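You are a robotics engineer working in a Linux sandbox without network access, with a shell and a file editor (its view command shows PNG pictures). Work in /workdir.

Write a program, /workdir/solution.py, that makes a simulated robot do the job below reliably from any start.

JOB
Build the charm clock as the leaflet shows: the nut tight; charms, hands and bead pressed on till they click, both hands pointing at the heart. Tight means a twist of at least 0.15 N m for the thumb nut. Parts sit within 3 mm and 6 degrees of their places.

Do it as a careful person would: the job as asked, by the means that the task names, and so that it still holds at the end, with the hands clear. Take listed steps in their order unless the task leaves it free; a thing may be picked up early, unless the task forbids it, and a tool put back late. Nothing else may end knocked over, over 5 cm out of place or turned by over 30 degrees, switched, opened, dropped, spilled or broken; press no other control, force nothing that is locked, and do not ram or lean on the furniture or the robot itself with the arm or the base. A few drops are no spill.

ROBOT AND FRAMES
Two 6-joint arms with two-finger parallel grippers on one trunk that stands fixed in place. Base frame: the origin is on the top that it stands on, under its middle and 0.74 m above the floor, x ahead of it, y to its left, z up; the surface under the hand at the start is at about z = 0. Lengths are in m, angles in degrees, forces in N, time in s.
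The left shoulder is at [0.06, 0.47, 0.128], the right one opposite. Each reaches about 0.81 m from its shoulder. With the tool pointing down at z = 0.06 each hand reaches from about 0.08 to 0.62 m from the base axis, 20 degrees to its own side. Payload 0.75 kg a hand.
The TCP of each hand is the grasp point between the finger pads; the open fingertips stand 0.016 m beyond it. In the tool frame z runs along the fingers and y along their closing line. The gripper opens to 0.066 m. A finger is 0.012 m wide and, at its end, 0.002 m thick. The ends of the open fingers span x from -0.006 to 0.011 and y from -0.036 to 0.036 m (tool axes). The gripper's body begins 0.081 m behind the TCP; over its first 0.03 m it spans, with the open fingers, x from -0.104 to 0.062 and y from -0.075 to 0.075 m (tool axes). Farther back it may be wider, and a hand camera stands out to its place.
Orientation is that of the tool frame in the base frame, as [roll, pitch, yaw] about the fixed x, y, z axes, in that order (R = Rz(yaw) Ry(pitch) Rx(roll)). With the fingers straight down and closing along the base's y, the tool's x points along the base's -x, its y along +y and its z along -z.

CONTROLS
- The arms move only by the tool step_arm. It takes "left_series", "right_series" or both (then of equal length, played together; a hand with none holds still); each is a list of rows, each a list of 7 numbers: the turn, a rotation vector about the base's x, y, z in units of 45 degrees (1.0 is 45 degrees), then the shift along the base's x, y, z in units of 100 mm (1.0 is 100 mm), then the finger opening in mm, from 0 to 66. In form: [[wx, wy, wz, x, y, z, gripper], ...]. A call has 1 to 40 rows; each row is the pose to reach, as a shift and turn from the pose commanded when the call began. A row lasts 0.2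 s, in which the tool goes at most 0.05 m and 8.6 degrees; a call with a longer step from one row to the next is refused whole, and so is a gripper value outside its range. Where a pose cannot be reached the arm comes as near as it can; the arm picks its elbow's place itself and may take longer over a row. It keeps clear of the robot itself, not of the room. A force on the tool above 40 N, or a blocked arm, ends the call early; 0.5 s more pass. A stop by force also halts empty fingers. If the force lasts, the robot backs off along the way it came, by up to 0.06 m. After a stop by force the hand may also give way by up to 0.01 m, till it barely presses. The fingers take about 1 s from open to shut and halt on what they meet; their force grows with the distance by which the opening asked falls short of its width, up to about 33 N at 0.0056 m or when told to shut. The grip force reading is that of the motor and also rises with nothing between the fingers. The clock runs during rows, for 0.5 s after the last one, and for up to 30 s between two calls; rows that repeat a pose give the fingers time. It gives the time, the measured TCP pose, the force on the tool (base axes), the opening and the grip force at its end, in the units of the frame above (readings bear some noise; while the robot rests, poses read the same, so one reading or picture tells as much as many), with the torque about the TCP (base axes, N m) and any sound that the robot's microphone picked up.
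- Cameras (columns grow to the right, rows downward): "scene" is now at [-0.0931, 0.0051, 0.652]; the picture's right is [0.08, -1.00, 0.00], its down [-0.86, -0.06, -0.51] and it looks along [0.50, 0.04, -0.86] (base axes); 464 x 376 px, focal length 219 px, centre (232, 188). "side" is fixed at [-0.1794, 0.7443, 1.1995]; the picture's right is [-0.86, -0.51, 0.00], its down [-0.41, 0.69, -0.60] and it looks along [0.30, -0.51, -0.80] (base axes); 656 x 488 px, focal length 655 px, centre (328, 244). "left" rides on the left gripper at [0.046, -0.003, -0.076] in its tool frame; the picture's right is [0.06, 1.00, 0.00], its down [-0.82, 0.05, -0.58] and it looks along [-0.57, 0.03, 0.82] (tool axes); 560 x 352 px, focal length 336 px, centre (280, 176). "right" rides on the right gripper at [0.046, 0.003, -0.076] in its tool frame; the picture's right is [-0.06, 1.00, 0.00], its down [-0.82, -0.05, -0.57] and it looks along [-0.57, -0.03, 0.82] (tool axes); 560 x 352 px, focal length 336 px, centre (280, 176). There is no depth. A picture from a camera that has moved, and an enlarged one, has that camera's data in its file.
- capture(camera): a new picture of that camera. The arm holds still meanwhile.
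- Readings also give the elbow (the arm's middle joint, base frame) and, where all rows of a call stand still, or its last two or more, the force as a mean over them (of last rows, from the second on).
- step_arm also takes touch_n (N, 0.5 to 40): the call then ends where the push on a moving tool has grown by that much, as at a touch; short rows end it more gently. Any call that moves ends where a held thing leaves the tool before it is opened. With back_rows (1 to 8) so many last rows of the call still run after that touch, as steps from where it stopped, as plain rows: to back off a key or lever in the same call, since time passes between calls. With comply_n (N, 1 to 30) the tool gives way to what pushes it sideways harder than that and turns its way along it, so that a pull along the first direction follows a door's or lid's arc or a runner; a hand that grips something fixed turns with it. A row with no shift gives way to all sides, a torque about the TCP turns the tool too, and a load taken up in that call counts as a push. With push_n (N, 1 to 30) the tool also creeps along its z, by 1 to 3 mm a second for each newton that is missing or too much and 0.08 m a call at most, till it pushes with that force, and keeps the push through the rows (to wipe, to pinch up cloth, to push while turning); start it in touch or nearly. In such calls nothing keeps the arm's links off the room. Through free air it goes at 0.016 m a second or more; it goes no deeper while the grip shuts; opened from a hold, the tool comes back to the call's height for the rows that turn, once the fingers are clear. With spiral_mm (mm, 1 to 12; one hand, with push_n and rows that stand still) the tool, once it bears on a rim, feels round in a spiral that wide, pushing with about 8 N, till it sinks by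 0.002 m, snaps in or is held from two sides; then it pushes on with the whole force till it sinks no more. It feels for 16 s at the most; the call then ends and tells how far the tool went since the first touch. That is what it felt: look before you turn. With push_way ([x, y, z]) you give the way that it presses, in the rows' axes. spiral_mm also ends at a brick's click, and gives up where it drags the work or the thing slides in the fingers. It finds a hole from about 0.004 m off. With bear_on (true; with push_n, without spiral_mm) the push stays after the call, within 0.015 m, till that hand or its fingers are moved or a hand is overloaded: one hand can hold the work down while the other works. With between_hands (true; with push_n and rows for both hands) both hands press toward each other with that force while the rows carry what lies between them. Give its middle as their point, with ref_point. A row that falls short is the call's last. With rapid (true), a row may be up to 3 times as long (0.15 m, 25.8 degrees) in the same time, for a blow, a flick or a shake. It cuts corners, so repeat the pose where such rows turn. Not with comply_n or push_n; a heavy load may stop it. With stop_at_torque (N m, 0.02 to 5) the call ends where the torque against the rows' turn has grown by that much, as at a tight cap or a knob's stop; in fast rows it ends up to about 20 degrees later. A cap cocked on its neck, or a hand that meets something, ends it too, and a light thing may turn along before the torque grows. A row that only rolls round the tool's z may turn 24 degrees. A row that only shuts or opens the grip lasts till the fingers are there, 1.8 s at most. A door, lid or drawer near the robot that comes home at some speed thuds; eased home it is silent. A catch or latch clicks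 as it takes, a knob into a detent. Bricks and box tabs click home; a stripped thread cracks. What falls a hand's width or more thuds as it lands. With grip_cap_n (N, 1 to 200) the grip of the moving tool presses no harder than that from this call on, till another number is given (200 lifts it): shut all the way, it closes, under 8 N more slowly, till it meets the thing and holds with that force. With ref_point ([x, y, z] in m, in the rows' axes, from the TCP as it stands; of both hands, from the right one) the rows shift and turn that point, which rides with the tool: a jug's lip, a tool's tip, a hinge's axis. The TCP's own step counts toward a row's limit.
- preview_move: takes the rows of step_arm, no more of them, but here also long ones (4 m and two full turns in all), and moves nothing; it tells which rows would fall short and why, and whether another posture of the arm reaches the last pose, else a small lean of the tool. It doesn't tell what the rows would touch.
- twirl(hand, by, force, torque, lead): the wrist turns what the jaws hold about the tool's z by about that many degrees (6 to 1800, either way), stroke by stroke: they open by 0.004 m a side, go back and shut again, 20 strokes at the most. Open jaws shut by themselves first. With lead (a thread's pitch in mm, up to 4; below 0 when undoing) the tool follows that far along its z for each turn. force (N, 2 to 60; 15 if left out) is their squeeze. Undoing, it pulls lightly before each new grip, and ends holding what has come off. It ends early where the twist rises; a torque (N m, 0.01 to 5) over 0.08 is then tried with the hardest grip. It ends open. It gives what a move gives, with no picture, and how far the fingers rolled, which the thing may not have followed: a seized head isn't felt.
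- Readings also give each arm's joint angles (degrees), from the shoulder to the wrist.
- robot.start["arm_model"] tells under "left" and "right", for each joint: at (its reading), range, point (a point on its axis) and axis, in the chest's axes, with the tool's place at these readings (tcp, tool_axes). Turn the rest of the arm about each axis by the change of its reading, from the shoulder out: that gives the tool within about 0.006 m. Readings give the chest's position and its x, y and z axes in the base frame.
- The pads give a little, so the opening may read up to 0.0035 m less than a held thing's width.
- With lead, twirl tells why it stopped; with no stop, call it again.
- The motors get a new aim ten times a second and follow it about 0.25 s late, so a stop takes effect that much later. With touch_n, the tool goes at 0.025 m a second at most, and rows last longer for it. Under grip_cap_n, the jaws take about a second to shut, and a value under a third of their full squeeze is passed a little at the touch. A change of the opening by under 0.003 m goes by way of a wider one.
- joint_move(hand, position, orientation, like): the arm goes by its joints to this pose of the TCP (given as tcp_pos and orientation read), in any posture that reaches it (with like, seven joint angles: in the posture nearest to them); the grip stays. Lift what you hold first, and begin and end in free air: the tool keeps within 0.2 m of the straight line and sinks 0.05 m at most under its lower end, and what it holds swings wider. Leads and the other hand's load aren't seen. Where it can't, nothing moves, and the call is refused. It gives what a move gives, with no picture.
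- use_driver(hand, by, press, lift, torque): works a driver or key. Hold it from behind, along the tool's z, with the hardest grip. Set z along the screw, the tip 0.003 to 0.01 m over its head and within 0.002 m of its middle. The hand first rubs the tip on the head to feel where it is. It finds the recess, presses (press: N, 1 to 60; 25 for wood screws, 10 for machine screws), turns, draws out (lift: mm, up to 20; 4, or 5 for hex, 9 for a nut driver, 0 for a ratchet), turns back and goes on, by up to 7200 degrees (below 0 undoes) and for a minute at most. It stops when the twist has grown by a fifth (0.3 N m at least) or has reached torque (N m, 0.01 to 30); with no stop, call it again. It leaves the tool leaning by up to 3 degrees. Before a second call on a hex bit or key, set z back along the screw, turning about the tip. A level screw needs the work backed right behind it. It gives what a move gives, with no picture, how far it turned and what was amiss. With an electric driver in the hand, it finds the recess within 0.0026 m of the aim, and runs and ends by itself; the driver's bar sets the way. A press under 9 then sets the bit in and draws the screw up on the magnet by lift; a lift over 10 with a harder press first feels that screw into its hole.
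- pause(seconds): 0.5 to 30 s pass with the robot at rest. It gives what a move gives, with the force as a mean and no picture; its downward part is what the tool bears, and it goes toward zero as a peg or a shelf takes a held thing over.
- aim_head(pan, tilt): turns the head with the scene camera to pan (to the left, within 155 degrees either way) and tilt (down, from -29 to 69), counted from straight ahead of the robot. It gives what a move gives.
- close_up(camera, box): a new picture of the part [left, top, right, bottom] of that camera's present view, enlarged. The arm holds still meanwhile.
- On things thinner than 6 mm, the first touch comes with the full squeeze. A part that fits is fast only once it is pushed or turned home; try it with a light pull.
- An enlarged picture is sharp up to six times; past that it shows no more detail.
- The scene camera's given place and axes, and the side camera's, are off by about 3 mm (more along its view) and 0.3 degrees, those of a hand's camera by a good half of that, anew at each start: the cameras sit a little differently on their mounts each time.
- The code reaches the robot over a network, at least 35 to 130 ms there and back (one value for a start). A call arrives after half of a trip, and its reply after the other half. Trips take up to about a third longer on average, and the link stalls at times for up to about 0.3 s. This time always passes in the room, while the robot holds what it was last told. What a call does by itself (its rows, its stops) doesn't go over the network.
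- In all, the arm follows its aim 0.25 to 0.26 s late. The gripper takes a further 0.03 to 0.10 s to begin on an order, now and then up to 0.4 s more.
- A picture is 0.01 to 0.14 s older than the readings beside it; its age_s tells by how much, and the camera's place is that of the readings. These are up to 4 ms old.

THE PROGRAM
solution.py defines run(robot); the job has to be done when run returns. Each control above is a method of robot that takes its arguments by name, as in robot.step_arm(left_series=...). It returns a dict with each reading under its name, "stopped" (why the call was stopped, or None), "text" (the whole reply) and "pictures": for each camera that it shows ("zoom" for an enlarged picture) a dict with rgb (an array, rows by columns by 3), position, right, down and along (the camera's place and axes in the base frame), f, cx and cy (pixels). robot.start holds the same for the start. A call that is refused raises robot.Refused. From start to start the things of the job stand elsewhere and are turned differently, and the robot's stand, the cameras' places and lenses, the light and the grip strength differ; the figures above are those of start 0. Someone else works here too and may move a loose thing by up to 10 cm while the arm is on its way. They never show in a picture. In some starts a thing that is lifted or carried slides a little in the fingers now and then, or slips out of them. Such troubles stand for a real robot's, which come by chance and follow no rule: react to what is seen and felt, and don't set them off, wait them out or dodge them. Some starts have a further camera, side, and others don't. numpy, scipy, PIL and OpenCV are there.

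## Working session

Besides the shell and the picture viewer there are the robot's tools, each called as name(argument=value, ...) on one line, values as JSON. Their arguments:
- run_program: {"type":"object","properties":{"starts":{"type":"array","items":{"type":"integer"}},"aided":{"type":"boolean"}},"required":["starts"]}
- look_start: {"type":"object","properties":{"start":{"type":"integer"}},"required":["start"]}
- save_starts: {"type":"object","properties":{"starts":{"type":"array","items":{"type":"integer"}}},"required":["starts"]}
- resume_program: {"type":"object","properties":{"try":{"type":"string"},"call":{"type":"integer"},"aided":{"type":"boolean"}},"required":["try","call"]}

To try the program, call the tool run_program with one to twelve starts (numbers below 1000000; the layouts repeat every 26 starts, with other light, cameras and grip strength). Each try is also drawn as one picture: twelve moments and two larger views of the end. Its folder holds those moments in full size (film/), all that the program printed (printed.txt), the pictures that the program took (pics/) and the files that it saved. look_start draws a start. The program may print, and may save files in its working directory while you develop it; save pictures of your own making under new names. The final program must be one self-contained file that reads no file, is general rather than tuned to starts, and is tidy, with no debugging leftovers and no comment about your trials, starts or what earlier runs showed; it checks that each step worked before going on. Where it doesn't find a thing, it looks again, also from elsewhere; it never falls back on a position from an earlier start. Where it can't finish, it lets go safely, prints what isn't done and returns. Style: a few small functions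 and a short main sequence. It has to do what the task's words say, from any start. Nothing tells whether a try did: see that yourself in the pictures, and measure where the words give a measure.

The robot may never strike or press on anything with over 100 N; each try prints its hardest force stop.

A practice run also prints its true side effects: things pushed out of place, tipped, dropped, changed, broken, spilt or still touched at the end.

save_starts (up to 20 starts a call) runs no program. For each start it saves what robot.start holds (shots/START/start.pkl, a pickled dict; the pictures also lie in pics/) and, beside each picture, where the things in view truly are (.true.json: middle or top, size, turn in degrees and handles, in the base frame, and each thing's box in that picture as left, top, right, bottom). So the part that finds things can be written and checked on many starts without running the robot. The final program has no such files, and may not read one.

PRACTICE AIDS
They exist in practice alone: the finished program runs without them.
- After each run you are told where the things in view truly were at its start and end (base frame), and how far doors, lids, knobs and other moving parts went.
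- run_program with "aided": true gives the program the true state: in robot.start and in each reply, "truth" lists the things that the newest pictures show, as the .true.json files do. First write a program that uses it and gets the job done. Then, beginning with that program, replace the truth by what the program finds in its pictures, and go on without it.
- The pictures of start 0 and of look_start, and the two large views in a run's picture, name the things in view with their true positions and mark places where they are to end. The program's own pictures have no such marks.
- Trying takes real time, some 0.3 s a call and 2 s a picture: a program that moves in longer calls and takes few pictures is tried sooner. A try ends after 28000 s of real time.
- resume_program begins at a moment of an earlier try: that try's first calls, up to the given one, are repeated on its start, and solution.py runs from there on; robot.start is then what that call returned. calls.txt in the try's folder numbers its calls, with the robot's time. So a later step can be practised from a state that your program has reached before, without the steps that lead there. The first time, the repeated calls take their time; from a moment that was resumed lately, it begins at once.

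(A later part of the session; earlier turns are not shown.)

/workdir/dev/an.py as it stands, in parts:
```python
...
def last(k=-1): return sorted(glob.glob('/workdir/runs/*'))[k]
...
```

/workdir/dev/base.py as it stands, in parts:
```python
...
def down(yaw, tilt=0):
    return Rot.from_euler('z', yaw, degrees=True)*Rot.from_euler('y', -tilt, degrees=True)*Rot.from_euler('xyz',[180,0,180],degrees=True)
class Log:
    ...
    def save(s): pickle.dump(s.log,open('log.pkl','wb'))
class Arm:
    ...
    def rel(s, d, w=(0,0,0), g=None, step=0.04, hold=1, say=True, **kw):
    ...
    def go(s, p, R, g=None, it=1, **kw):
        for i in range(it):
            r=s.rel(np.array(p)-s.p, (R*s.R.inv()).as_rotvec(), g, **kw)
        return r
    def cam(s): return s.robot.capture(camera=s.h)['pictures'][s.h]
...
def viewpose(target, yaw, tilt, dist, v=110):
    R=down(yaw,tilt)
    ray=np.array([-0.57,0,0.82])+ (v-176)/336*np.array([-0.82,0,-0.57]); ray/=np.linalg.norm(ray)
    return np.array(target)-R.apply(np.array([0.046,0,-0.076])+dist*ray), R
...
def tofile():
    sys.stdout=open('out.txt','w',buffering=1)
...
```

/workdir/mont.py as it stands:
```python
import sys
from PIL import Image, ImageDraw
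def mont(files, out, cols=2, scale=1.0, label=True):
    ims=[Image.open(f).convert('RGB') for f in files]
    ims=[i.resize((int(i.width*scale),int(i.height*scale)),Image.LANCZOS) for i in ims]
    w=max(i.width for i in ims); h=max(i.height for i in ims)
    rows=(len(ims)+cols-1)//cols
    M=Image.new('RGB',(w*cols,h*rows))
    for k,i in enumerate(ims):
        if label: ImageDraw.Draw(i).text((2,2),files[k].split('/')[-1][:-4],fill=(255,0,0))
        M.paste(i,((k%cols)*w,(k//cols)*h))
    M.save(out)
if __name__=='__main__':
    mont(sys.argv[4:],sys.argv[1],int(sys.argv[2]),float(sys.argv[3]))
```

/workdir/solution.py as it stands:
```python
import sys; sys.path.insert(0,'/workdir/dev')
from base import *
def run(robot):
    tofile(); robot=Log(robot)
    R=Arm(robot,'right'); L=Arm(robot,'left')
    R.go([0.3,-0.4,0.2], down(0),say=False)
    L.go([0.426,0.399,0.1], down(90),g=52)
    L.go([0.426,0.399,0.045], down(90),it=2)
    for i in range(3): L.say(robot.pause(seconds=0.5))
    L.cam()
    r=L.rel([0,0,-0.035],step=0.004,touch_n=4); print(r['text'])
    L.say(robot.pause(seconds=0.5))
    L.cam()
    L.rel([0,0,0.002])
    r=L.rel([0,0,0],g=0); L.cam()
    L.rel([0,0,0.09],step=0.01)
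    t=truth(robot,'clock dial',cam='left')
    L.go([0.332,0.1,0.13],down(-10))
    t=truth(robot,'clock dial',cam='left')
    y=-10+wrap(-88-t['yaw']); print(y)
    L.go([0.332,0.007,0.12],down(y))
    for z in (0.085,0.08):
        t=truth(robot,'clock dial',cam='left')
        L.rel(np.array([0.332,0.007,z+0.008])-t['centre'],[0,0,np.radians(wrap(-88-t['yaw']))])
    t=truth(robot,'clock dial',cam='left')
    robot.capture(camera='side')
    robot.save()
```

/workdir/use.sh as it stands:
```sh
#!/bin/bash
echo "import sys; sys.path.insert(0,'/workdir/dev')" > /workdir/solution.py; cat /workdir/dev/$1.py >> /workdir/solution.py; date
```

run_program(starts=[0], aided=true)

```text
start 0: the program ran to its end; ended at 27 s after 25 calls; force stops 0; side effects: ck dial is still touched; picture: runs/010_start0/film.png
truly, at the start (base frame, m): clock case middle [0.332, 0.007, 0.037], turned -88.0 degrees; clock dial middle [0.426, 0.399, 0.008], turned 109.0 degrees; thumb nut middle [0.11, 0.134, 0.005], turned 129.0 degrees; flower charm middle [0.274, -0.132, 0.006], turned -31.0 degrees; star charm middle [0.235, -0.249, 0.006], turned 113.0 degrees; flower charm middle [0.163, -0.308, 0.006], turned -154.0 degrees; heart charm middle [0.281, -0.312, 0.006], turned -57.0 degrees; flower charm middle [0.284, -0.19, 0.006], turned -45.0 degrees; flower charm middle [0.288, -0.255, 0.006], turned -20.0 degrees; star charm middle [0.364, -0.326, 0.006], turned 6.0 degrees; flower charm middle [0.29, -0.405, 0.006], turned 88.0 degrees; flower charm middle [0.344, -0.188, 0.006], turned -57.0 degrees; star charm middle [0.449, -0.269, 0.006], turned -176.0 degrees; flower charm middle [0.461, -0.342, 0.006], turned -176.0 degrees; flower charm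 middle [0.525, -0.309, 0.006], turned 111.0 degrees; hour hand middle [0.168, 0.091, 0.005], turned 10.0 degrees
truly, at the end (base frame, m): clock case middle [0.332, 0.007, 0.037], turned -88.0 degrees; clock dial middle [0.331, 0.008, 0.083], turned -89.0 degrees; thumb nut middle [0.11, 0.134, 0.005], turned 129.0 degrees; flower charm middle [0.274, -0.132, 0.006], turned -31.0 degrees; star charm middle [0.235, -0.249, 0.006], turned 113.0 degrees; flower charm middle [0.163, -0.308, 0.006], turned -154.0 degrees; heart charm middle [0.281, -0.312, 0.006], turned -57.0 degrees; flower charm middle [0.284, -0.19, 0.006], turned -45.0 degrees; flower charm middle [0.288, -0.255, 0.006], turned -20.0 degrees; star charm middle [0.364, -0.326, 0.006], turned 6.0 degrees; flower charm middle [0.29, -0.405, 0.006], turned 88.0 degrees; flower charm middle [0.344, -0.188, 0.006], turned -57.0 degrees; star charm middle [0.449, -0.269, 0.006], turned -176.0 degrees; flower charm middle [0.461, -0.342, 0.006], turned -176.0 degrees; flower charm middle [0.525, -0.309, 0.006], turned 111.0 degrees; hour hand middle [0.168, 0.091, 0.005], turned 10.0 degrees
```

```bash
cd /workdir; D=$(ls -d runs/* | tail -1); grep -v -e ^right_ -e ^chest $D/out.txt; python3 mont.py /tmp/m.png 3 0.9 $(ls $D/pics/*.png | tail -n +5)
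```

```text
2 left t 4.5 [0.4248, 0.3987, 0.1022] [179.6, 0.9, -90.2] F [1.3, -0.6, 0.6] T [0.01, 0.06, 0.03] w 0.0519 0.1 None {}
3 left t 5.7 [0.4258, 0.3989, 0.0506] [-179.4, 0.1, -89.8] F [0.2, 0.3, 0.7] T [0.06, 0.09, 0.02] w 0.0519 0.1 None {}
4 left t 6.6 [0.425, 0.3998, 0.0434] [-179.8, -0.2, -89.8] F [-1.1, 0.1, 0.8] T [0.05, 0.06, -0.03] w 0.0519 0.1 None {}
5 left t 7.6 [0.4249, 0.3998, 0.0431] [-179.9, -0.2, -89.8] F [0.2, -0.3, 0.3] T [0.01, 0.03, -0.02] w 0.0519 0.0 None {}
6 left t 8.7 [0.4248, 0.3998, 0.0429] [-179.9, -0.2, -89.8] F [0.2, -0.3, 0.7] T [0.01, 0.04, -0.03] w 0.0519 0.1 None {}
7 left t 9.7 [0.4247, 0.3998, 0.0429] [-179.9, -0.2, -89.8] F [-0.7, 0.2, 0.6] T [0.04, 0.05, -0.02] w 0.0519 0.0 None {}
9 left t 11.9 [0.4256, 0.4005, 0.0232] [-179.8, -0.2, -89.8] F [0.4, -0.4, 1.0] T [-0.06, -0.06, 0.02] w 0.0516 0.0 stopped in row 8 (left hand): the force on the tool changed by as much as was asked; the commanded pose now lies on the row's line, as far along as the tool got {'stopped in row 8 (left hand)': "the force on the tool changed by as much as was asked; the commanded pose now lies on the row's line, as far along as the tool got"}
t: 11.9
left_tcp_pos: [0.4256, 0.4005, 0.0232]
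left_orientation: [-179.8, -0.2, -89.8]
left_wrist_force: [0.4, -0.4, 1.0]
left_wrist_torque: [-0.06, -0.06, 0.02]
left_width: 0.0516
left_grasp_force: 0.0
left_joint angles: [10.6, 14.3, 0.0, 112.8, 0.3, 52.7, 100.6]
left_elbow: [0.1882, 0.4439, 0.4038]
left joints allow a turn about the tool's z of: [270.0, -70.0]
head pan, tilt: [4.3, 59.6]
stopped in row 8 (left hand): the force on the tool changed by as much as was asked; the commanded pose now lies on the row's line, as far along as the tool got
10 left t 12.9 [0.4254, 0.4006, 0.0232] [-179.9, -0.2, -89.8] F [0.4, 0.6, -0.1] T [-0.07, -0.12, 0.02] w 0.0519 0.0 None {}
12 left t 13.9 [0.4247, 0.4006, 0.0231] [179.9, -0.2, -89.9] F [0.1, 0.4, -1.1] T [-0.06, -0.1, -0.03] w 0.0519 0.1 None {}
13 left t 15.2 [0.4246, 0.4016, 0.0231] [179.9, 0.0, -89.7] F [0.0, 0.3, -0.5] T [-0.05, -0.08, 0.0] w 0.0349 33.1 None {}
15 left t 17.8 [0.4228, 0.4006, 0.1043] [178.5, 0.1, -89.9] F [0.2, 0.0, -3.8] T [-0.03, -0.08, -0.01] w 0.0349 32.7 None {}
   truth {'name': 'clock dial', 'centre': [0.424, 0.4, 0.089], 'size': [0.2, 0.2, 0.016], 'yaw': 113.0, 'tilt': 1, 'foot_top_z': [0.078, 0.1]}
17 left t 21.2 [0.3357, 0.1007, 0.1376] [-178.4, -1.2, 170.1] F [-2.1, 4.2, -2.5] T [-0.11, -0.02, -0.01] w 0.0348 33.3 None {}
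   truth {'name': 'clock dial', 'centre': [0.336, 0.098, 0.121], 'size': [0.2, 0.2, 0.016], 'yaw': 13.0, 'tilt': 1, 'foot_top_z': [0.11, 0.133]}
-111.0
19 left t 24.6 [0.3319, 0.0094, 0.1202] [-178.2, -0.1, 68.9] F [-3.7, 5.6, -3.6] T [-0.09, -0.03, 0.02] w 0.0348 32.6 None {}
   truth {'name': 'clock dial', 'centre': [0.333, 0.008, 0.104], 'size': [0.2, 0.2, 0.016], 'yaw': -87.0, 'tilt': 4, 'foot_top_z': [0.086, 0.122]}
21 left t 25.6 [0.3321, 0.0077, 0.1129] [-178.5, 0.2, 68.1] F [0.0, 0.1, -1.2] T [0.07, 0.03, 0.05] w 0.0348 32.7 None {}
   truth {'name': 'clock dial', 'centre': [0.333, 0.006, 0.097], 'size': [0.2, 0.2, 0.016], 'yaw': -88.0, 'tilt': 4, 'foot_top_z': [0.079, 0.115]}
23 left t 26.6 [0.3302, 0.0093, 0.0995] [-178.1, -0.1, 68.1] F [0.6, -2.2, -0.8] T [0.06, 0.1, 0.04] w 0.0348 32.9 None {}
   truth {'name': 'clock dial', 'centre': [0.331, 0.008, 0.083], 'size': [0.2, 0.2, 0.016], 'yaw': -89.0, 'tilt': 4, 'foot_top_z': [0.065, 0.102]}
```

View /tmp/m.png

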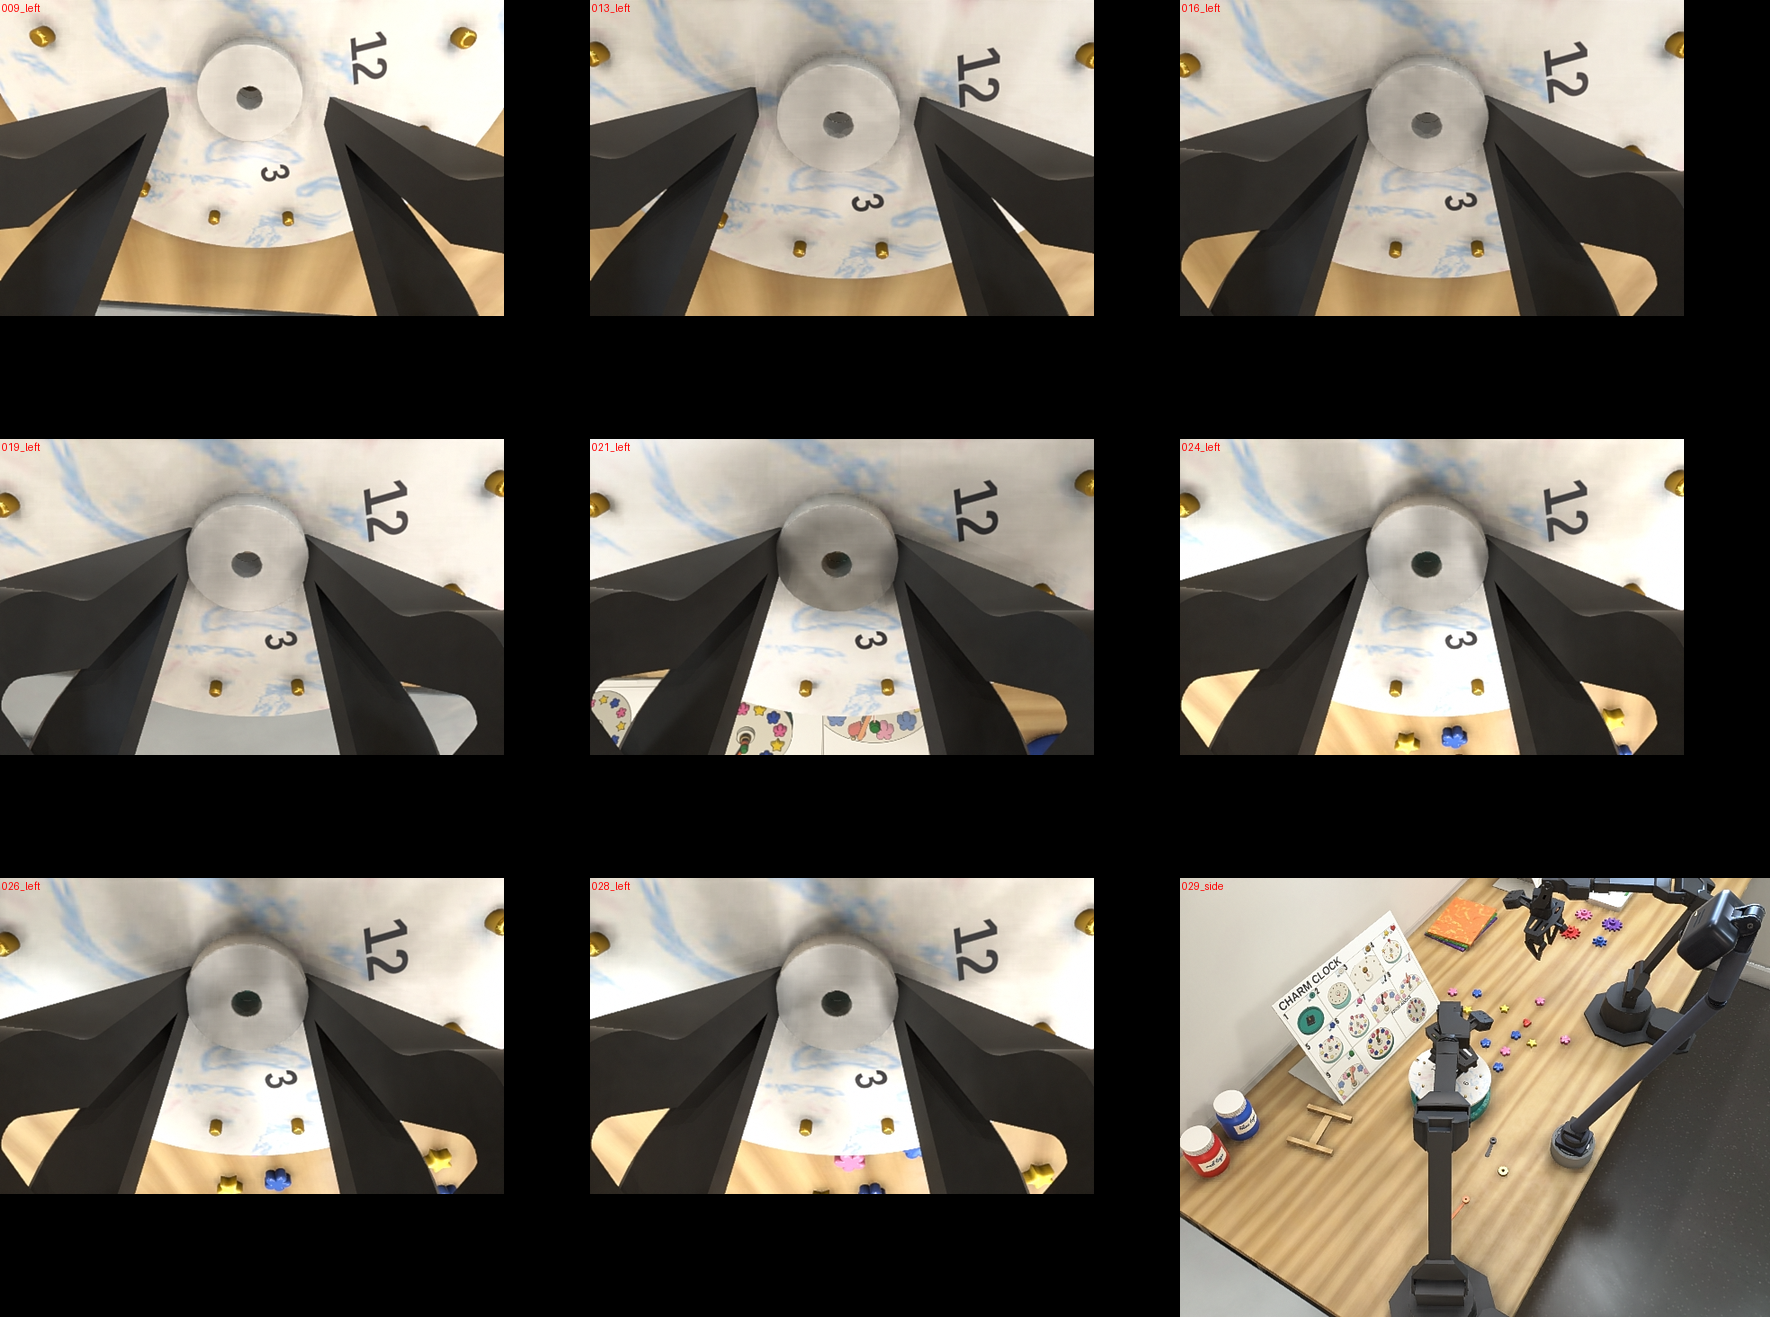

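```bash
cd /workdir; cat >> dev/base.py <<'EOF'
def extra(r): return '\n'.join('      '+l for l in r['text'].split('\n') if not l.startswith(('left_','right_','chest','head','t:','left joints','right joints')))
def say(s,r):
    h=s.h
    print(s.robot.n, h, 't',r['t'], r[h+'_tcp_pos'], r[h+'_orientation'], 'F',r[h+'_wrist_force'],'T',r[h+'_wrist_torque'],'w',r[h+'_width'],r[h+'_grasp_force'])
    if extra(r): print(extra(r))
Arm.say=say
def truth(robot,name,near=None,cam='side'):
    T=robot.capture(camera=cam)['truth']
    T=[t for t in T if t['name']==name]
    if near is not None: T.sort(key=lambda t:np.linalg.norm(np.array(t['centre'][:2])-near[:2]))
    print('   truth',*([T[0][k] for k in ('name','centre','yaw','tilt')] if T else [None]))
    return T[0] if T else None
EOF
cat > dev/e5.py <<'EOF'
from base import *
def run(robot):
    tofile(); robot=Log(robot); robot.pause(seconds=0.5)
    R=Arm(robot,'right'); L=Arm(robot,'left'); L.g=0
    R.go(*viewpose([0.332,0.007,0.05],70,45,0.28,90))
    truth(robot,'clock dial',cam='right')
    r=L.rel([0,0,-0.06],step=0.004,touch_n=5)
    truth(robot,'clock dial',cam='right')
    r=L.rel([0,0,0],hold=5,push_n=10,spiral_mm=4)
    truth(robot,'clock dial',cam='right')
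    r=L.rel([0,0,0],hold=10,push_n=10)
    truth(robot,'clock dial',cam='right')
    L.rel([0,0,0],g=50)
    L.rel([0,0,0.08])
    truth(robot,'clock dial',cam='right')
    truth(robot,'clock case',cam='left')
    robot.save()
EOF
./use.sh e5
```

```text
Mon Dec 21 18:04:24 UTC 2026
```

resume_program(try="runs/010_start0", call=23, aided=true)

```text
start 0: the program ran to its end; ended at 57 s after 13 calls; force stops 0; side effects: none; picture: runs/011_start0/film.png
truly, at the start (base frame, m): clock case middle [0.332, 0.007, 0.037], turned -88.0 degrees; clock dial middle [0.426, 0.399, 0.008], turned 109.0 degrees; thumb nut middle [0.11, 0.134, 0.005], turned 129.0 degrees; flower charm middle [0.274, -0.132, 0.006], turned -31.0 degrees; star charm middle [0.235, -0.249, 0.006], turned 113.0 degrees; flower charm middle [0.163, -0.308, 0.006], turned -154.0 degrees; heart charm middle [0.281, -0.312, 0.006], turned -57.0 degrees; flower charm middle [0.284, -0.19, 0.006], turned -45.0 degrees; flower charm middle [0.288, -0.255, 0.006], turned -20.0 degrees; star charm middle [0.364, -0.326, 0.006], turned 6.0 degrees; flower charm middle [0.29, -0.405, 0.006], turned 88.0 degrees; flower charm middle [0.344, -0.188, 0.006], turned -57.0 degrees; star charm middle [0.449, -0.269, 0.006], turned -176.0 degrees; flower charm middle [0.461, -0.342, 0.006], turned -176.0 degrees; flower charm middle [0.525, -0.309, 0.006], turned 111.0 degrees; hour hand middle [0.168, 0.091, 0.005], turned 10.0 degrees
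truly, at the end (base frame, m): clock case middle [0.327, 0.008, 0.037], turned -85.0 degrees; clock dial middle [0.326, 0.008, 0.032], turned -86.0 degrees; thumb nut middle [0.11, 0.134, 0.005], turned 129.0 degrees; flower charm middle [0.274, -0.132, 0.006], turned -31.0 degrees; star charm middle [0.235, -0.249, 0.006], turned 113.0 degrees; flower charm middle [0.163, -0.308, 0.006], turned -154.0 degrees; heart charm middle [0.281, -0.312, 0.006], turned -57.0 degrees; flower charm middle [0.284, -0.19, 0.006], turned -45.0 degrees; flower charm middle [0.288, -0.255, 0.006], turned -20.0 degrees; star charm middle [0.364, -0.326, 0.006], turned 6.0 degrees; flower charm middle [0.29, -0.405, 0.006], turned 88.0 degrees; flower charm middle [0.344, -0.188, 0.006], turned -57.0 degrees; star charm middle [0.449, -0.269, 0.006], turned -176.0 degrees; flower charm middle [0.461, -0.342, 0.006], turned -176.0 degrees; flower charm middle [0.525, -0.309, 0.006], turned 111.0 degrees; hour hand middle [0.168, 0.091, 0.005], turned 10.0 degrees
```

```bash
cd /workdir; D=$(ls -d runs/* | tail -1); cat $D/out.txt; ls $D/pics | grep png; python3 mont.py /tmp/m.png 3 0.9 $(ls $D/pics/*.png | tail -n 6)
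```

```text
2 right t 30.3 [0.2727, -0.1554, 0.1458] [179.6, 45.2, -110.1] F [-0.2, -0.9, 0.1] T [-0.05, 0.05, 0.11] w 0.066 0.1
   truth clock dial [0.331, 0.008, 0.082] -89.0 4
4 left t 34.0 [0.3311, 0.0092, 0.0507] [-178.4, 0.1, 67.8] F [-1.8, 3.8, -3.3] T [-0.1, 0.0, -0.04] w 0.0348 32.6
      stopped in row 15 (left hand): the force on the tool changed by as much as was asked; the commanded pose now lies on the row's line, as far along as the tool got
   truth clock dial [0.332, 0.007, 0.035] -89.0 1
6 left t 51.7 [0.3307, 0.0104, 0.0478] [-179.3, 0.3, 71.3] F [4.0, 2.0, 3.1] T [-0.04, 0.25, 0.01] w 0.0349 32.9
      the left tool went since the first touch: [-0.0008, 0.0022, 0.0003]
   truth clock dial [0.332, 0.009, 0.032] -84.0 0
8 left t 54.5 [0.3306, 0.0103, 0.0477] [-179.3, 0.3, 71.3] F [4.9, -0.6, 10.0] T [0.28, 0.67, 0.01] w 0.0349 33.0
   truth clock dial [0.332, 0.009, 0.032] -84.0 0
10 left t 55.7 [0.3317, 0.0097, 0.0478] [-179.9, 0.4, 71.2] F [5.6, -1.2, 8.6] T [0.12, 0.16, -0.05] w 0.0492 0.1
11 left t 56.9 [0.3121, 0.0043, 0.1021] [-177.6, -1.1, 69.7] F [0.4, -0.4, -2.0] T [-0.07, -0.09, -0.02] w 0.0497 0.2
   truth clock dial [0.326, 0.008, 0.032] -86.0 0
   truth clock case [0.327, 0.008, 0.037] -85.0 0
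032_right.png
034_right.png
037_right.png
039_right.png
043_right.png
044_left.png
```

View /tmp/m.png

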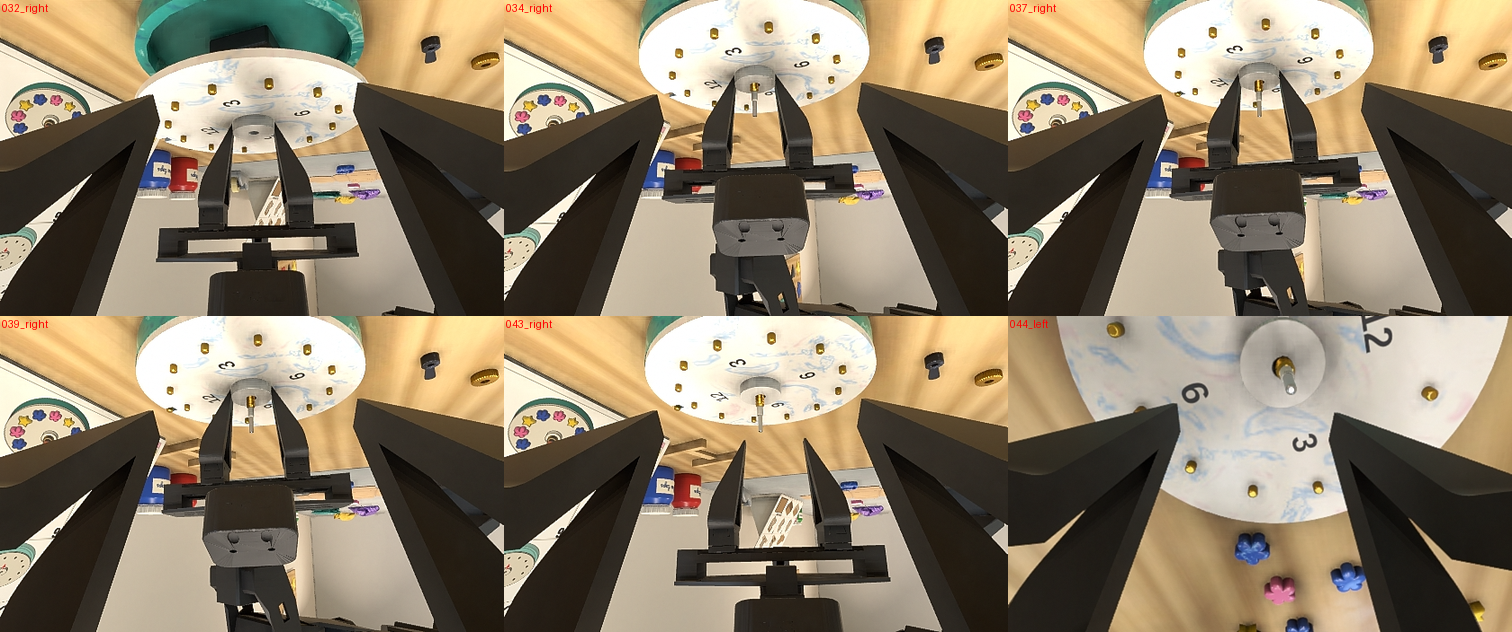

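```bash
cd /workdir; cat >> dev/base.py <<'EOF'
def pick(A,p,yaw,tilt,g,lift=0.1):
    p=np.array(p[:2]); R=down(yaw,tilt); tip=R.apply([0,0,0.012])
    A.go(np.r_[p,0.06]-tip,R,g=g)
    A.go(np.r_[p,0.03]-tip,R)
    A.go(np.r_[p,0.02]-tip,R)
    A.rel([0,0,-0.03],step=0.003,touch_n=4)
    A.cam()
    A.rel([0,0,0],g=0); A.cam()
    A.rel([0,0,lift],step=0.02)
EOF
cat > dev/e6.py <<'EOF'
from base import *
def run(robot):
    tofile(); robot=Log(robot); robot.pause(seconds=0.5)
    R=Arm(robot,'right'); L=Arm(robot,'left')
    L.go([0.25,0.13,0.14],down(-65))
    pick(L,[0.11,0.134],-65,0,40)
    L.go([0.327,0.008,0.115],down(-65))
    for z in (0.083,0.078):
        t=truth(robot,'thumb nut',cam='left')
        L.rel(np.array([0.327,0.008,z+0.0045])-t['centre'])
    truth(robot,'thumb nut',cam='left')
    r=L.rel([0,0,-0.04],step=0.003,touch_n=4)
    truth(robot,'thumb nut',cam='right')
    for i in range(3):
        r=robot.twirl(hand='left',by=720,force=15,torque=0.2,lead=1.25); L.say(r)
        truth(robot,'thumb nut',cam='right')
        print([(t['name'],t['centre'],t['yaw']) for t in r['truth'][:2]] if 'truth' in r else '')
    robot.save()
EOF
./use.sh e6
```

```text
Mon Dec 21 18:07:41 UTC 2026
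```

resume_program(try="runs/011_start0", call=34, aided=true)

```text
start 0: the program ran to its end; ended at 107 s after 24 calls; force stops 0; side effects: none; picture: runs/012_start0/film.png
truly, at the start (base frame, m): clock case middle [0.332, 0.007, 0.037], turned -88.0 degrees; clock dial middle [0.426, 0.399, 0.008], turned 109.0 degrees; thumb nut middle [0.11, 0.134, 0.005], turned 129.0 degrees; flower charm middle [0.274, -0.132, 0.006], turned -31.0 degrees; star charm middle [0.235, -0.249, 0.006], turned 113.0 degrees; flower charm middle [0.163, -0.308, 0.006], turned -154.0 degrees; heart charm middle [0.281, -0.312, 0.006], turned -57.0 degrees; flower charm middle [0.284, -0.19, 0.006], turned -45.0 degrees; flower charm middle [0.288, -0.255, 0.006], turned -20.0 degrees; star charm middle [0.364, -0.326, 0.006], turned 6.0 degrees; flower charm middle [0.29, -0.405, 0.006], turned 88.0 degrees; flower charm middle [0.344, -0.188, 0.006], turned -57.0 degrees; star charm middle [0.449, -0.269, 0.006], turned -176.0 degrees; flower charm middle [0.461, -0.342, 0.006], turned -176.0 degrees; flower charm middle [0.525, -0.309, 0.006], turned 111.0 degrees; hour hand middle [0.168, 0.091, 0.005], turned 10.0 degrees
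truly, at the end (base frame, m): clock case middle [0.334, 0.005, 0.037], turned -85.0 degrees; clock dial middle [0.333, 0.005, 0.032], turned -85.0 degrees; thumb nut middle [0.334, 0.005, 0.051], turned -3.0 degrees; flower charm middle [0.274, -0.132, 0.006], turned -31.0 degrees; star charm middle [0.235, -0.249, 0.006], turned 113.0 degrees; flower charm middle [0.163, -0.308, 0.006], turned -154.0 degrees; heart charm middle [0.281, -0.312, 0.006], turned -57.0 degrees; flower charm middle [0.284, -0.19, 0.006], turned -45.0 degrees; flower charm middle [0.288, -0.255, 0.006], turned -20.0 degrees; star charm middle [0.364, -0.326, 0.006], turned 6.0 degrees; flower charm middle [0.29, -0.405, 0.006], turned 88.0 degrees; flower charm middle [0.344, -0.188, 0.006], turned -57.0 degrees; star charm middle [0.449, -0.269, 0.006], turned -176.0 degrees; flower charm middle [0.461, -0.342, 0.006], turned -176.0 degrees; flower charm middle [0.525, -0.309, 0.006], turned 111.0 degrees; hour hand middle [0.168, 0.091, 0.005], turned 10.0 degrees
```

```bash
cd /workdir; D=$(ls -d runs/* | tail -1); cat $D/out.txt; python3 mont.py /tmp/m.png 3 0.9 $(ls $D/pics/*.png | tail -n 9)
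```

```text
2 left t 59.9 [0.2529, 0.1272, 0.155] [178.2, -0.4, 115.2] F [1.9, -3.1, -0.2] T [0.09, 0.06, 0.04] w 0.0499 0.1
3 left t 61.6 [0.1109, 0.1376, 0.0731] [179.4, 0.3, 114.8] F [-0.2, -2.8, -0.3] T [0.13, -0.01, -0.04] w 0.0399 0.0
4 left t 62.6 [0.1097, 0.1313, 0.0461] [-179.8, 1.1, 115.0] F [-0.5, -0.6, 1.3] T [0.07, -0.02, -0.05] w 0.0399 0.0
5 left t 63.5 [0.1096, 0.133, 0.0338] [179.9, 0.2, 115.0] F [0.2, 0.0, 0.7] T [0.09, -0.01, 0.02] w 0.0399 0.0
6 left t 65.7 [0.1095, 0.1342, 0.0177] [179.8, 0.0, 115.2] F [-0.1, 0.7, -0.1] T [-0.1, -0.01, -0.01] w 0.0399 0.1
      stopped in row 8 (left hand): the force on the tool changed by as much as was asked; the commanded pose now lies on the row's line, as far along as the tool got
8 left t 67.1 [0.109, 0.1354, 0.0177] [179.7, -0.3, 115.2] F [0.1, 0.3, -0.7] T [-0.11, -0.03, -0.02] w 0.0213 32.8
10 left t 68.9 [0.1088, 0.1379, 0.1106] [179.4, -1.4, 115.3] F [0.2, -0.1, -2.3] T [-0.1, -0.07, 0.0] w 0.0213 32.8
11 left t 71.0 [0.3236, 0.0049, 0.1194] [-179.4, 0.5, 114.9] F [-2.8, 4.7, -1.4] T [-0.1, -0.08, 0.03] w 0.0213 33.6
   truth thumb nut [0.323, 0.003, 0.106] 141.0 2
13 left t 72.0 [0.3275, 0.0092, 0.0981] [-179.3, 0.3, 114.7] F [1.5, -2.9, 0.3] T [0.08, 0.04, -0.03] w 0.0213 33.0
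   truth thumb nut [0.327, 0.008, 0.084] 141.0 2
15 left t 73.0 [0.3283, 0.0091, 0.0964] [-179.3, 0.5, 114.7] F [0.9, -0.6, 1.3] T [0.14, 0.01, 0.0] w 0.0213 33.2
   truth thumb nut [0.328, 0.008, 0.083] 141.0 1
17 left t 74.5 [0.3282, 0.0097, 0.0915] [-179.3, 0.6, 114.7] F [-2.4, 3.3, -0.8] T [-0.07, -0.08, -0.02] w 0.0213 33.1
      stopped in row 4 (left hand): the force on the tool changed by as much as was asked; the commanded pose now lies on the row's line, as far along as the tool got
   truth thumb nut [0.328, 0.008, 0.078] 141.0 1
19 left t 102.7 [0.3293, 0.0106, 0.0937] [-179.9, 0.9, 53.4] F [-0.5, 0.8, 0.5] T [-0.05, -0.04, -0.01] w 0.0001 13.8
      fingers rolled: 140.0
      strokes: 2
      stopped: the grip shut on nothing
   truth thumb nut [0.334, 0.005, 0.051] -3.0 0
[('clock case', [0.334, 0.005, 0.037], -85.0), ('clock dial', [0.333, 0.005, 0.032], -85.0)]
21 left t 104.8 [0.3293, 0.0107, 0.0936] [-179.9, 0.9, 53.4] F [-1.2, 2.0, -1.1] T [-0.06, -0.03, 0.0] w 0.0001 14.1
      fingers rolled: 0.0
      strokes: 0
      stopped: the jaws are shut, and hold nothing
   truth thumb nut [0.334, 0.005, 0.051] -3.0 0
[('clock case', [0.334, 0.005, 0.037], -85.0), ('clock dial', [0.333, 0.005, 0.032], -85.0)]
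23 left t 106.9 [0.3293, 0.0107, 0.0936] [-179.8, 0.9, 53.4] F [-1.1, 1.2, -0.2] T [-0.08, -0.01, 0.04] w 0.0001 14.1
      fingers rolled: 0.0
      strokes: 0
      stopped: the jaws are shut, and hold nothing
   truth thumb nut [0.334, 0.005, 0.051] -3.0 0
[('clock case', [0.334, 0.005, 0.037], -85.0), ('clock dial', [0.333, 0.005, 0.032], -85.0)]
```

View /tmp/m.png

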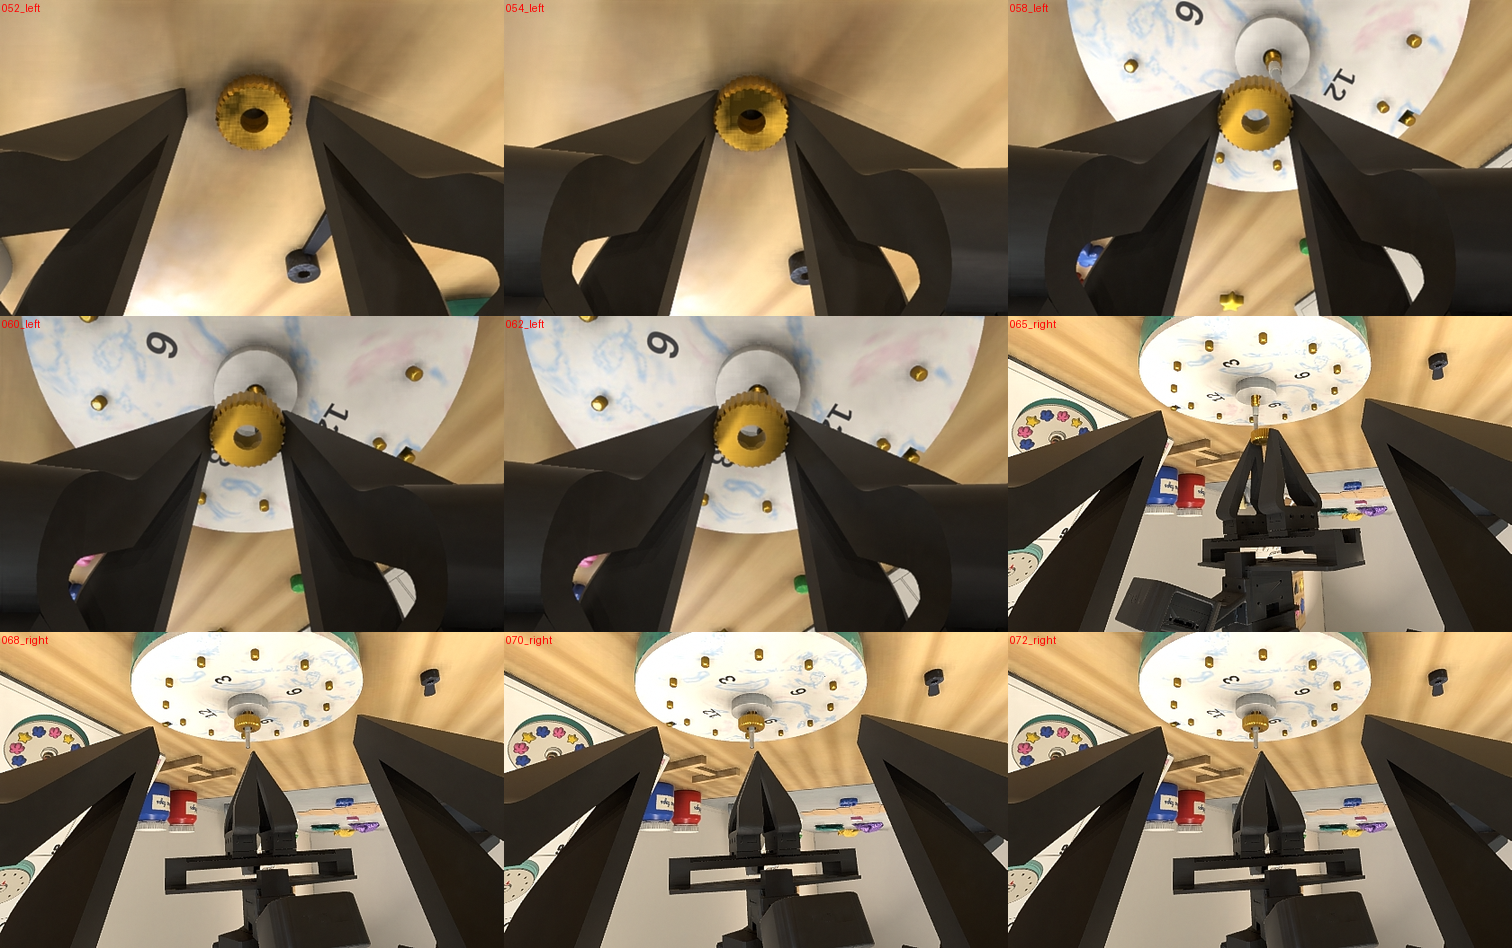

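```bash
cd /workdir; D=$(ls -d runs/* | tail -1); tail -8 $D/calls.txt; cat > dev/e7.py <<'EOF'
from base import *
def run(robot):
    tofile(); robot=Log(robot); robot.pause(seconds=0.5)
    R=Arm(robot,'right'); L=Arm(robot,'left')
    L.rel([0,0,0.02],g=40)
    L.go([0.334,0.0065,0.09],down(-65))
    L.go([0.334,0.0065,0.075],down(-65))
    L.go([0.334,0.0065,0.064],down(-65))
    L.cam()
    truth(robot,'thumb nut',cam='right')
    for i in range(4):
        r=robot.twirl(hand='left',by=720,force=15,torque=0.2,lead=1.25); L.say(r)
        truth(robot,'thumb nut',cam='right')
        print([(t['name'],t['centre'],t['yaw']) for t in r['truth'][:2]] if 'truth' in r else '')
        if r['stopped']: break
    robot.save()
EOF
./use.sh e7
```

```text
51 74.5 s step_arm
52 74.5 s capture
53 102.7 s twirl
54 102.7 s capture
55 104.8 s twirl
56 104.8 s capture
57 106.9 s twirl
58 106.9 s capture
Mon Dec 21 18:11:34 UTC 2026
```

resume_program(try="runs/012_start0", call=53, aided=true)

```text
start 0: the program ran to its end; ended at 169 s after 9 calls; force stops 0; side effects: none; picture: runs/013_start0/film.png
truly, at the start (base frame, m): clock case middle [0.332, 0.007, 0.037], turned -88.0 degrees; clock dial middle [0.426, 0.399, 0.008], turned 109.0 degrees; thumb nut middle [0.11, 0.134, 0.005], turned 129.0 degrees; flower charm middle [0.274, -0.132, 0.006], turned -31.0 degrees; star charm middle [0.235, -0.249, 0.006], turned 113.0 degrees; flower charm middle [0.163, -0.308, 0.006], turned -154.0 degrees; heart charm middle [0.281, -0.312, 0.006], turned -57.0 degrees; flower charm middle [0.284, -0.19, 0.006], turned -45.0 degrees; flower charm middle [0.288, -0.255, 0.006], turned -20.0 degrees; star charm middle [0.364, -0.326, 0.006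], turned 6.0 degrees; flower charm middle [0.29, -0.405, 0.006], turned 88.0 degrees; flower charm middle [0.344, -0.188, 0.006], turned -57.0 degrees; star charm middle [0.449, -0.269, 0.006], turned -176.0 degrees; flower charm middle [0.461, -0.342, 0.006], turned -176.0 degrees; flower charm middle [0.525, -0.309, 0.006], turned 111.0 degrees; hour hand middle [0.168, 0.091, 0.005], turned 10.0 degrees
truly, at the end (base frame, m): clock case middle [0.34, 0.017, 0.037], turned -104.0 degrees; clock dial middle [0.34, 0.018, 0.032], turned -104.0 degrees; thumb nut middle [0.34, 0.017, 0.05], turned 22.0 degrees; flower charm middle [0.274, -0.132, 0.006], turned -31.0 degrees; star charm middle [0.235, -0.249, 0.006], turned 113.0 degrees; flower charm middle [0.163, -0.308, 0.006], turned -154.0 degrees; heart charm middle [0.281, -0.312, 0.006], turned -57.0 degrees; flower charm middle [0.284, -0.19, 0.006], turned -45.0 degrees; flower charm middle [0.288, -0.255, 0.006], turned -20.0 degrees; star charm middle [0.364, -0.326, 0.006], turned 6.0 degrees; flower charm middle [0.29, -0.405, 0.006], turned 88.0 degrees; flower charm middle [0.344, -0.188, 0.006], turned -57.0 degrees; star charm middle [0.449, -0.269, 0.006], turned -176.0 degrees; flower charm middle [0.461, -0.342, 0.006], turned -176.0 degrees; flower charm middle [0.525, -0.309, 0.006], turned 111.0 degrees; hour hand middle [0.168, 0.091, 0.005], turned 10.0 degrees
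```

```bash
cd /workdir; D=$(ls -d runs/* | tail -1); cat $D/out.txt; tail -3 $D/calls.txt
```

```text
2 left t 97.4 [0.328, 0.0119, 0.1015] [-179.5, -1.0, 155.2] F [-1.7, 2.4, -1.6] T [-0.14, -0.04, 0.0] w 0.0402 0.1
3 left t 99.4 [0.3328, 0.0045, 0.0979] [-178.8, 0.3, 115.0] F [-3.1, 4.6, -0.6] T [-0.09, -0.1, 0.02] w 0.0402 0.1
4 left t 100.3 [0.3353, 0.0067, 0.0779] [-179.9, 0.5, 115.0] F [-0.2, -1.2, 0.6] T [0.08, 0.1, 0.01] w 0.0402 0.1
5 left t 101.3 [0.3346, 0.0067, 0.0652] [179.9, 0.0, 115.0] F [0.5, 0.0, 0.6] T [0.06, 0.06, 0.02] w 0.0402 0.0
   truth thumb nut [0.334, 0.005, 0.051] -4.0 0
8 left t 168.6 [0.3345, 0.0117, 0.0516] [179.5, -0.5, -118.3] F [1.0, -2.4, 1.0] T [0.13, 0.03, 0.02] w 0.0663 0.1
      fingers rolled: 382.0
      strokes: 5
      stopped: the twist at the wrist rose to the torque asked for
   truth thumb nut [0.34, 0.017, 0.05] 22.0 0
[('clock case', [0.34, 0.017, 0.037], -104.0), ('clock dial', [0.34, 0.018, 0.032], -104.0)]
60 101.4 s capture
61 168.6 s twirl
62 168.7 s capture
```

```bash
cd /workdir; D=$(ls -d runs/* | tail -1); ls $D/film $D/pics; cat $D/calls.txt | tail -12; python3 mont.py /tmp/m.png 3 0.9 $(ls $D/pics/*.png | tail -n 3) $(ls $D/film/*.png | tail -n 3)
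```

```text
runs/013_start0/film:
00_56s.png
01_62s.png
02_62s.png
03_67s.png
04_73s.png
05_73s.png
06_95s.png
07_95s.png
08_101s.png
09_169s.png
10_169s.png
11_169s.png

runs/013_start0/pics:
075_left.json
075_left.png
076_right.json
076_right.png
079_right.json
079_right.png
51 74.1 s step_arm
52 74.1 s capture
53 95.5 s twirl
54 96.5 s pause
55 97.4 s step_arm
56 99.4 s step_arm
57 100.3 s step_arm
58 101.3 s step_arm
59 101.3 s capture
60 101.4 s capture
61 168.6 s twirl
62 168.7 s capture
```

View /tmp/m.png

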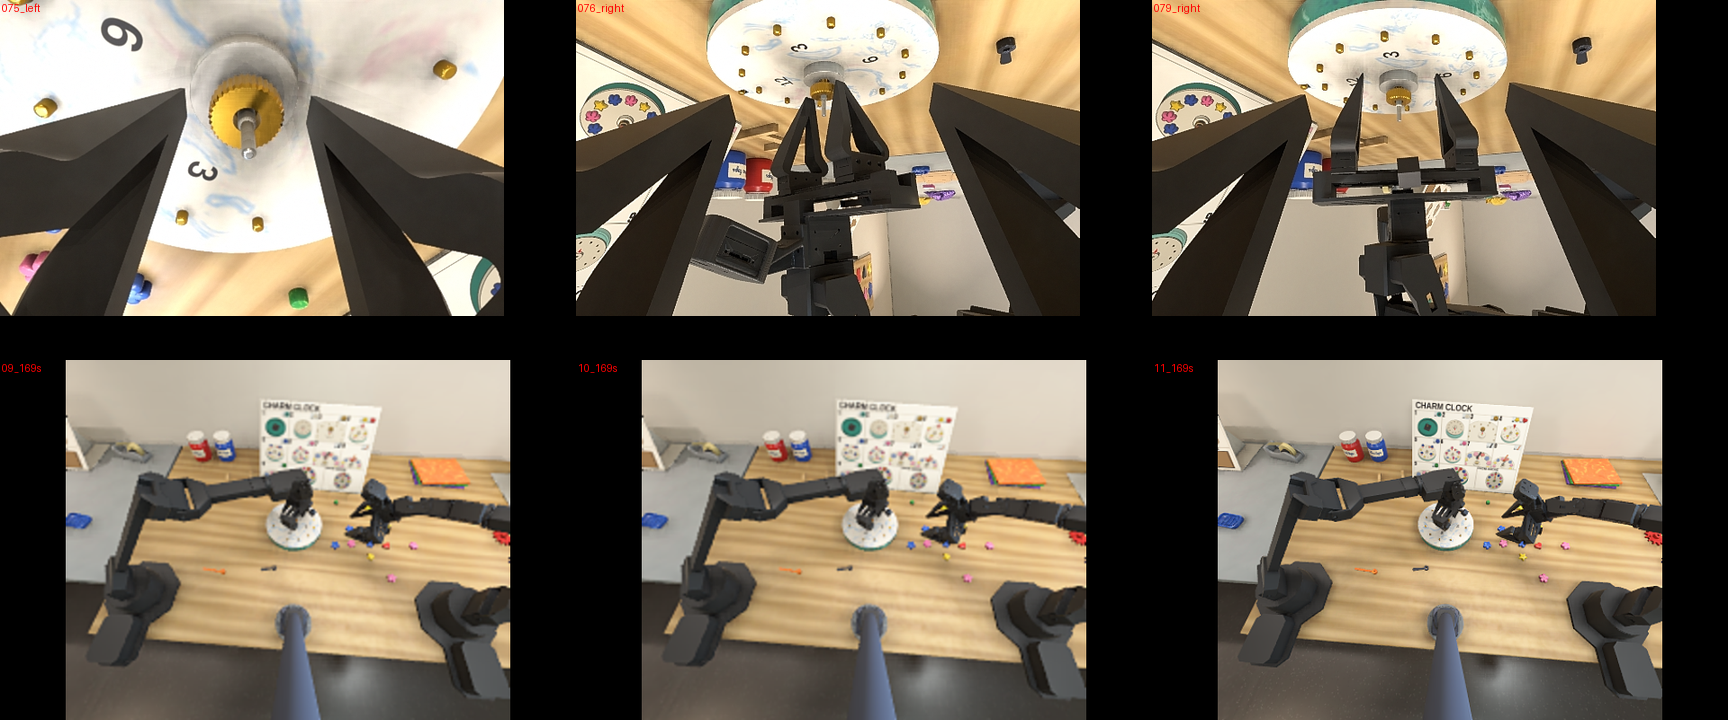

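```bash
cd /workdir; cat > dev/e8.py <<'EOF'
from base import *
def run(robot):
    tofile(); robot=Log(robot); robot.pause(seconds=0.5)
    R=Arm(robot,'right'); L=Arm(robot,'left')
    def roll(a,**kw):
        n=int(np.ceil(abs(a)/20)); ax=np.array([0,0,-1.])
        rows=[list(ax*a/45*i/n)+[0,0,0,L.g] for i in range(1,n+1)]
        r=robot.step_arm(left_series=rows,**kw); L.say(r); print('     q',r['left_joint angles']); return r
    R.rel([0,-0.05,0.03])
    q=robot.last['left_joint angles'][6]; print(q)
    for k in range(7):
        q=robot.last['left_joint angles'][6]
        roll(q-165 if k else -(165-q)) if False else roll(-(165-q))
        L.rel([0,0,0],g=0)
        r=roll(320,stop_at_torque=0.15)
        t=truth(robot,'thumb nut',cam='right')
        print([(t['name'],t['centre'],t['yaw']) for t in robot.log[-1][3]['truth'][:1]])
        if r['stopped']: break
        L.rel([0,0,-0.001],g=34)
    for i in range(8):
        roll(5)
    t=truth(robot,'thumb nut',cam='right')
    print([(t['name'],t['centre'],t['yaw']) for t in robot.log[-1][3]['truth'][:1]])
    robot.save()
EOF
./use.sh e8
```

```text
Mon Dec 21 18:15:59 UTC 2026
```

resume_program(try="runs/013_start0", call=58, aided=true)

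```text
start 0: the program ran to its end; ended at 180 s after 46 calls; force stops 0; side effects: none; picture: runs/014_start0/film.png
truly, at the start (base frame, m): clock case middle [0.332, 0.007, 0.037], turned -88.0 degrees; clock dial middle [0.426, 0.399, 0.008], turned 109.0 degrees; thumb nut middle [0.11, 0.134, 0.005], turned 129.0 degrees; flower charm middle [0.274, -0.132, 0.006], turned -31.0 degrees; star charm middle [0.235, -0.249, 0.006], turned 113.0 degrees; flower charm middle [0.163, -0.308, 0.006], turned -154.0 degrees; heart charm middle [0.281, -0.312, 0.006], turned -57.0 degrees; flower charm middle [0.284, -0.19, 0.006], turned -45.0 degrees; flower charm middle [0.288, -0.255, 0.006], turned -20.0 degrees; star charm middle [0.364, -0.326, 0.006], turned 6.0 degrees; flower charm middle [0.29, -0.405, 0.006], turned 88.0 degrees; flower charm middle [0.344, -0.188, 0.006], turned -57.0 degrees; star charm middle [0.449, -0.269, 0.006], turned -176.0 degrees; flower charm middle [0.461, -0.342, 0.006], turned -176.0 degrees; flower charm middle [0.525, -0.309, 0.006], turned 111.0 degrees; hour hand middle [0.168, 0.091, 0.005], turned 10.0 degrees
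truly, at the end (base frame, m): clock case middle [0.322, 0.039, 0.037], turned -78.0 degrees; clock dial middle [0.322, 0.039, 0.032], turned -77.0 degrees; thumb nut middle [0.322, 0.039, 0.046], turned 127.0 degrees; flower charm middle [0.274, -0.132, 0.006], turned -31.0 degrees; star charm middle [0.235, -0.249, 0.006], turned 113.0 degrees; flower charm middle [0.163, -0.308, 0.006], turned -154.0 degrees; heart charm middle [0.281, -0.312, 0.006], turned -57.0 degrees; flower charm middle [0.284, -0.19, 0.006], turned -45.0 degrees; flower charm middle [0.288, -0.255, 0.006], turned -20.0 degrees; star charm middle [0.364, -0.326, 0.006], turned 6.0 degrees; flower charm middle [0.29, -0.405, 0.006], turned 88.0 degrees; flower charm middle [0.344, -0.188, 0.006], turned -57.0 degrees; star charm middle [0.449, -0.269, 0.006], turned -176.0 degrees; flower charm middle [0.461, -0.342, 0.006], turned -176.0 degrees; flower charm middle [0.525, -0.309, 0.006], turned 111.0 degrees; hour hand middle [0.168, 0.091, 0.005], turned 10.0 degrees
```

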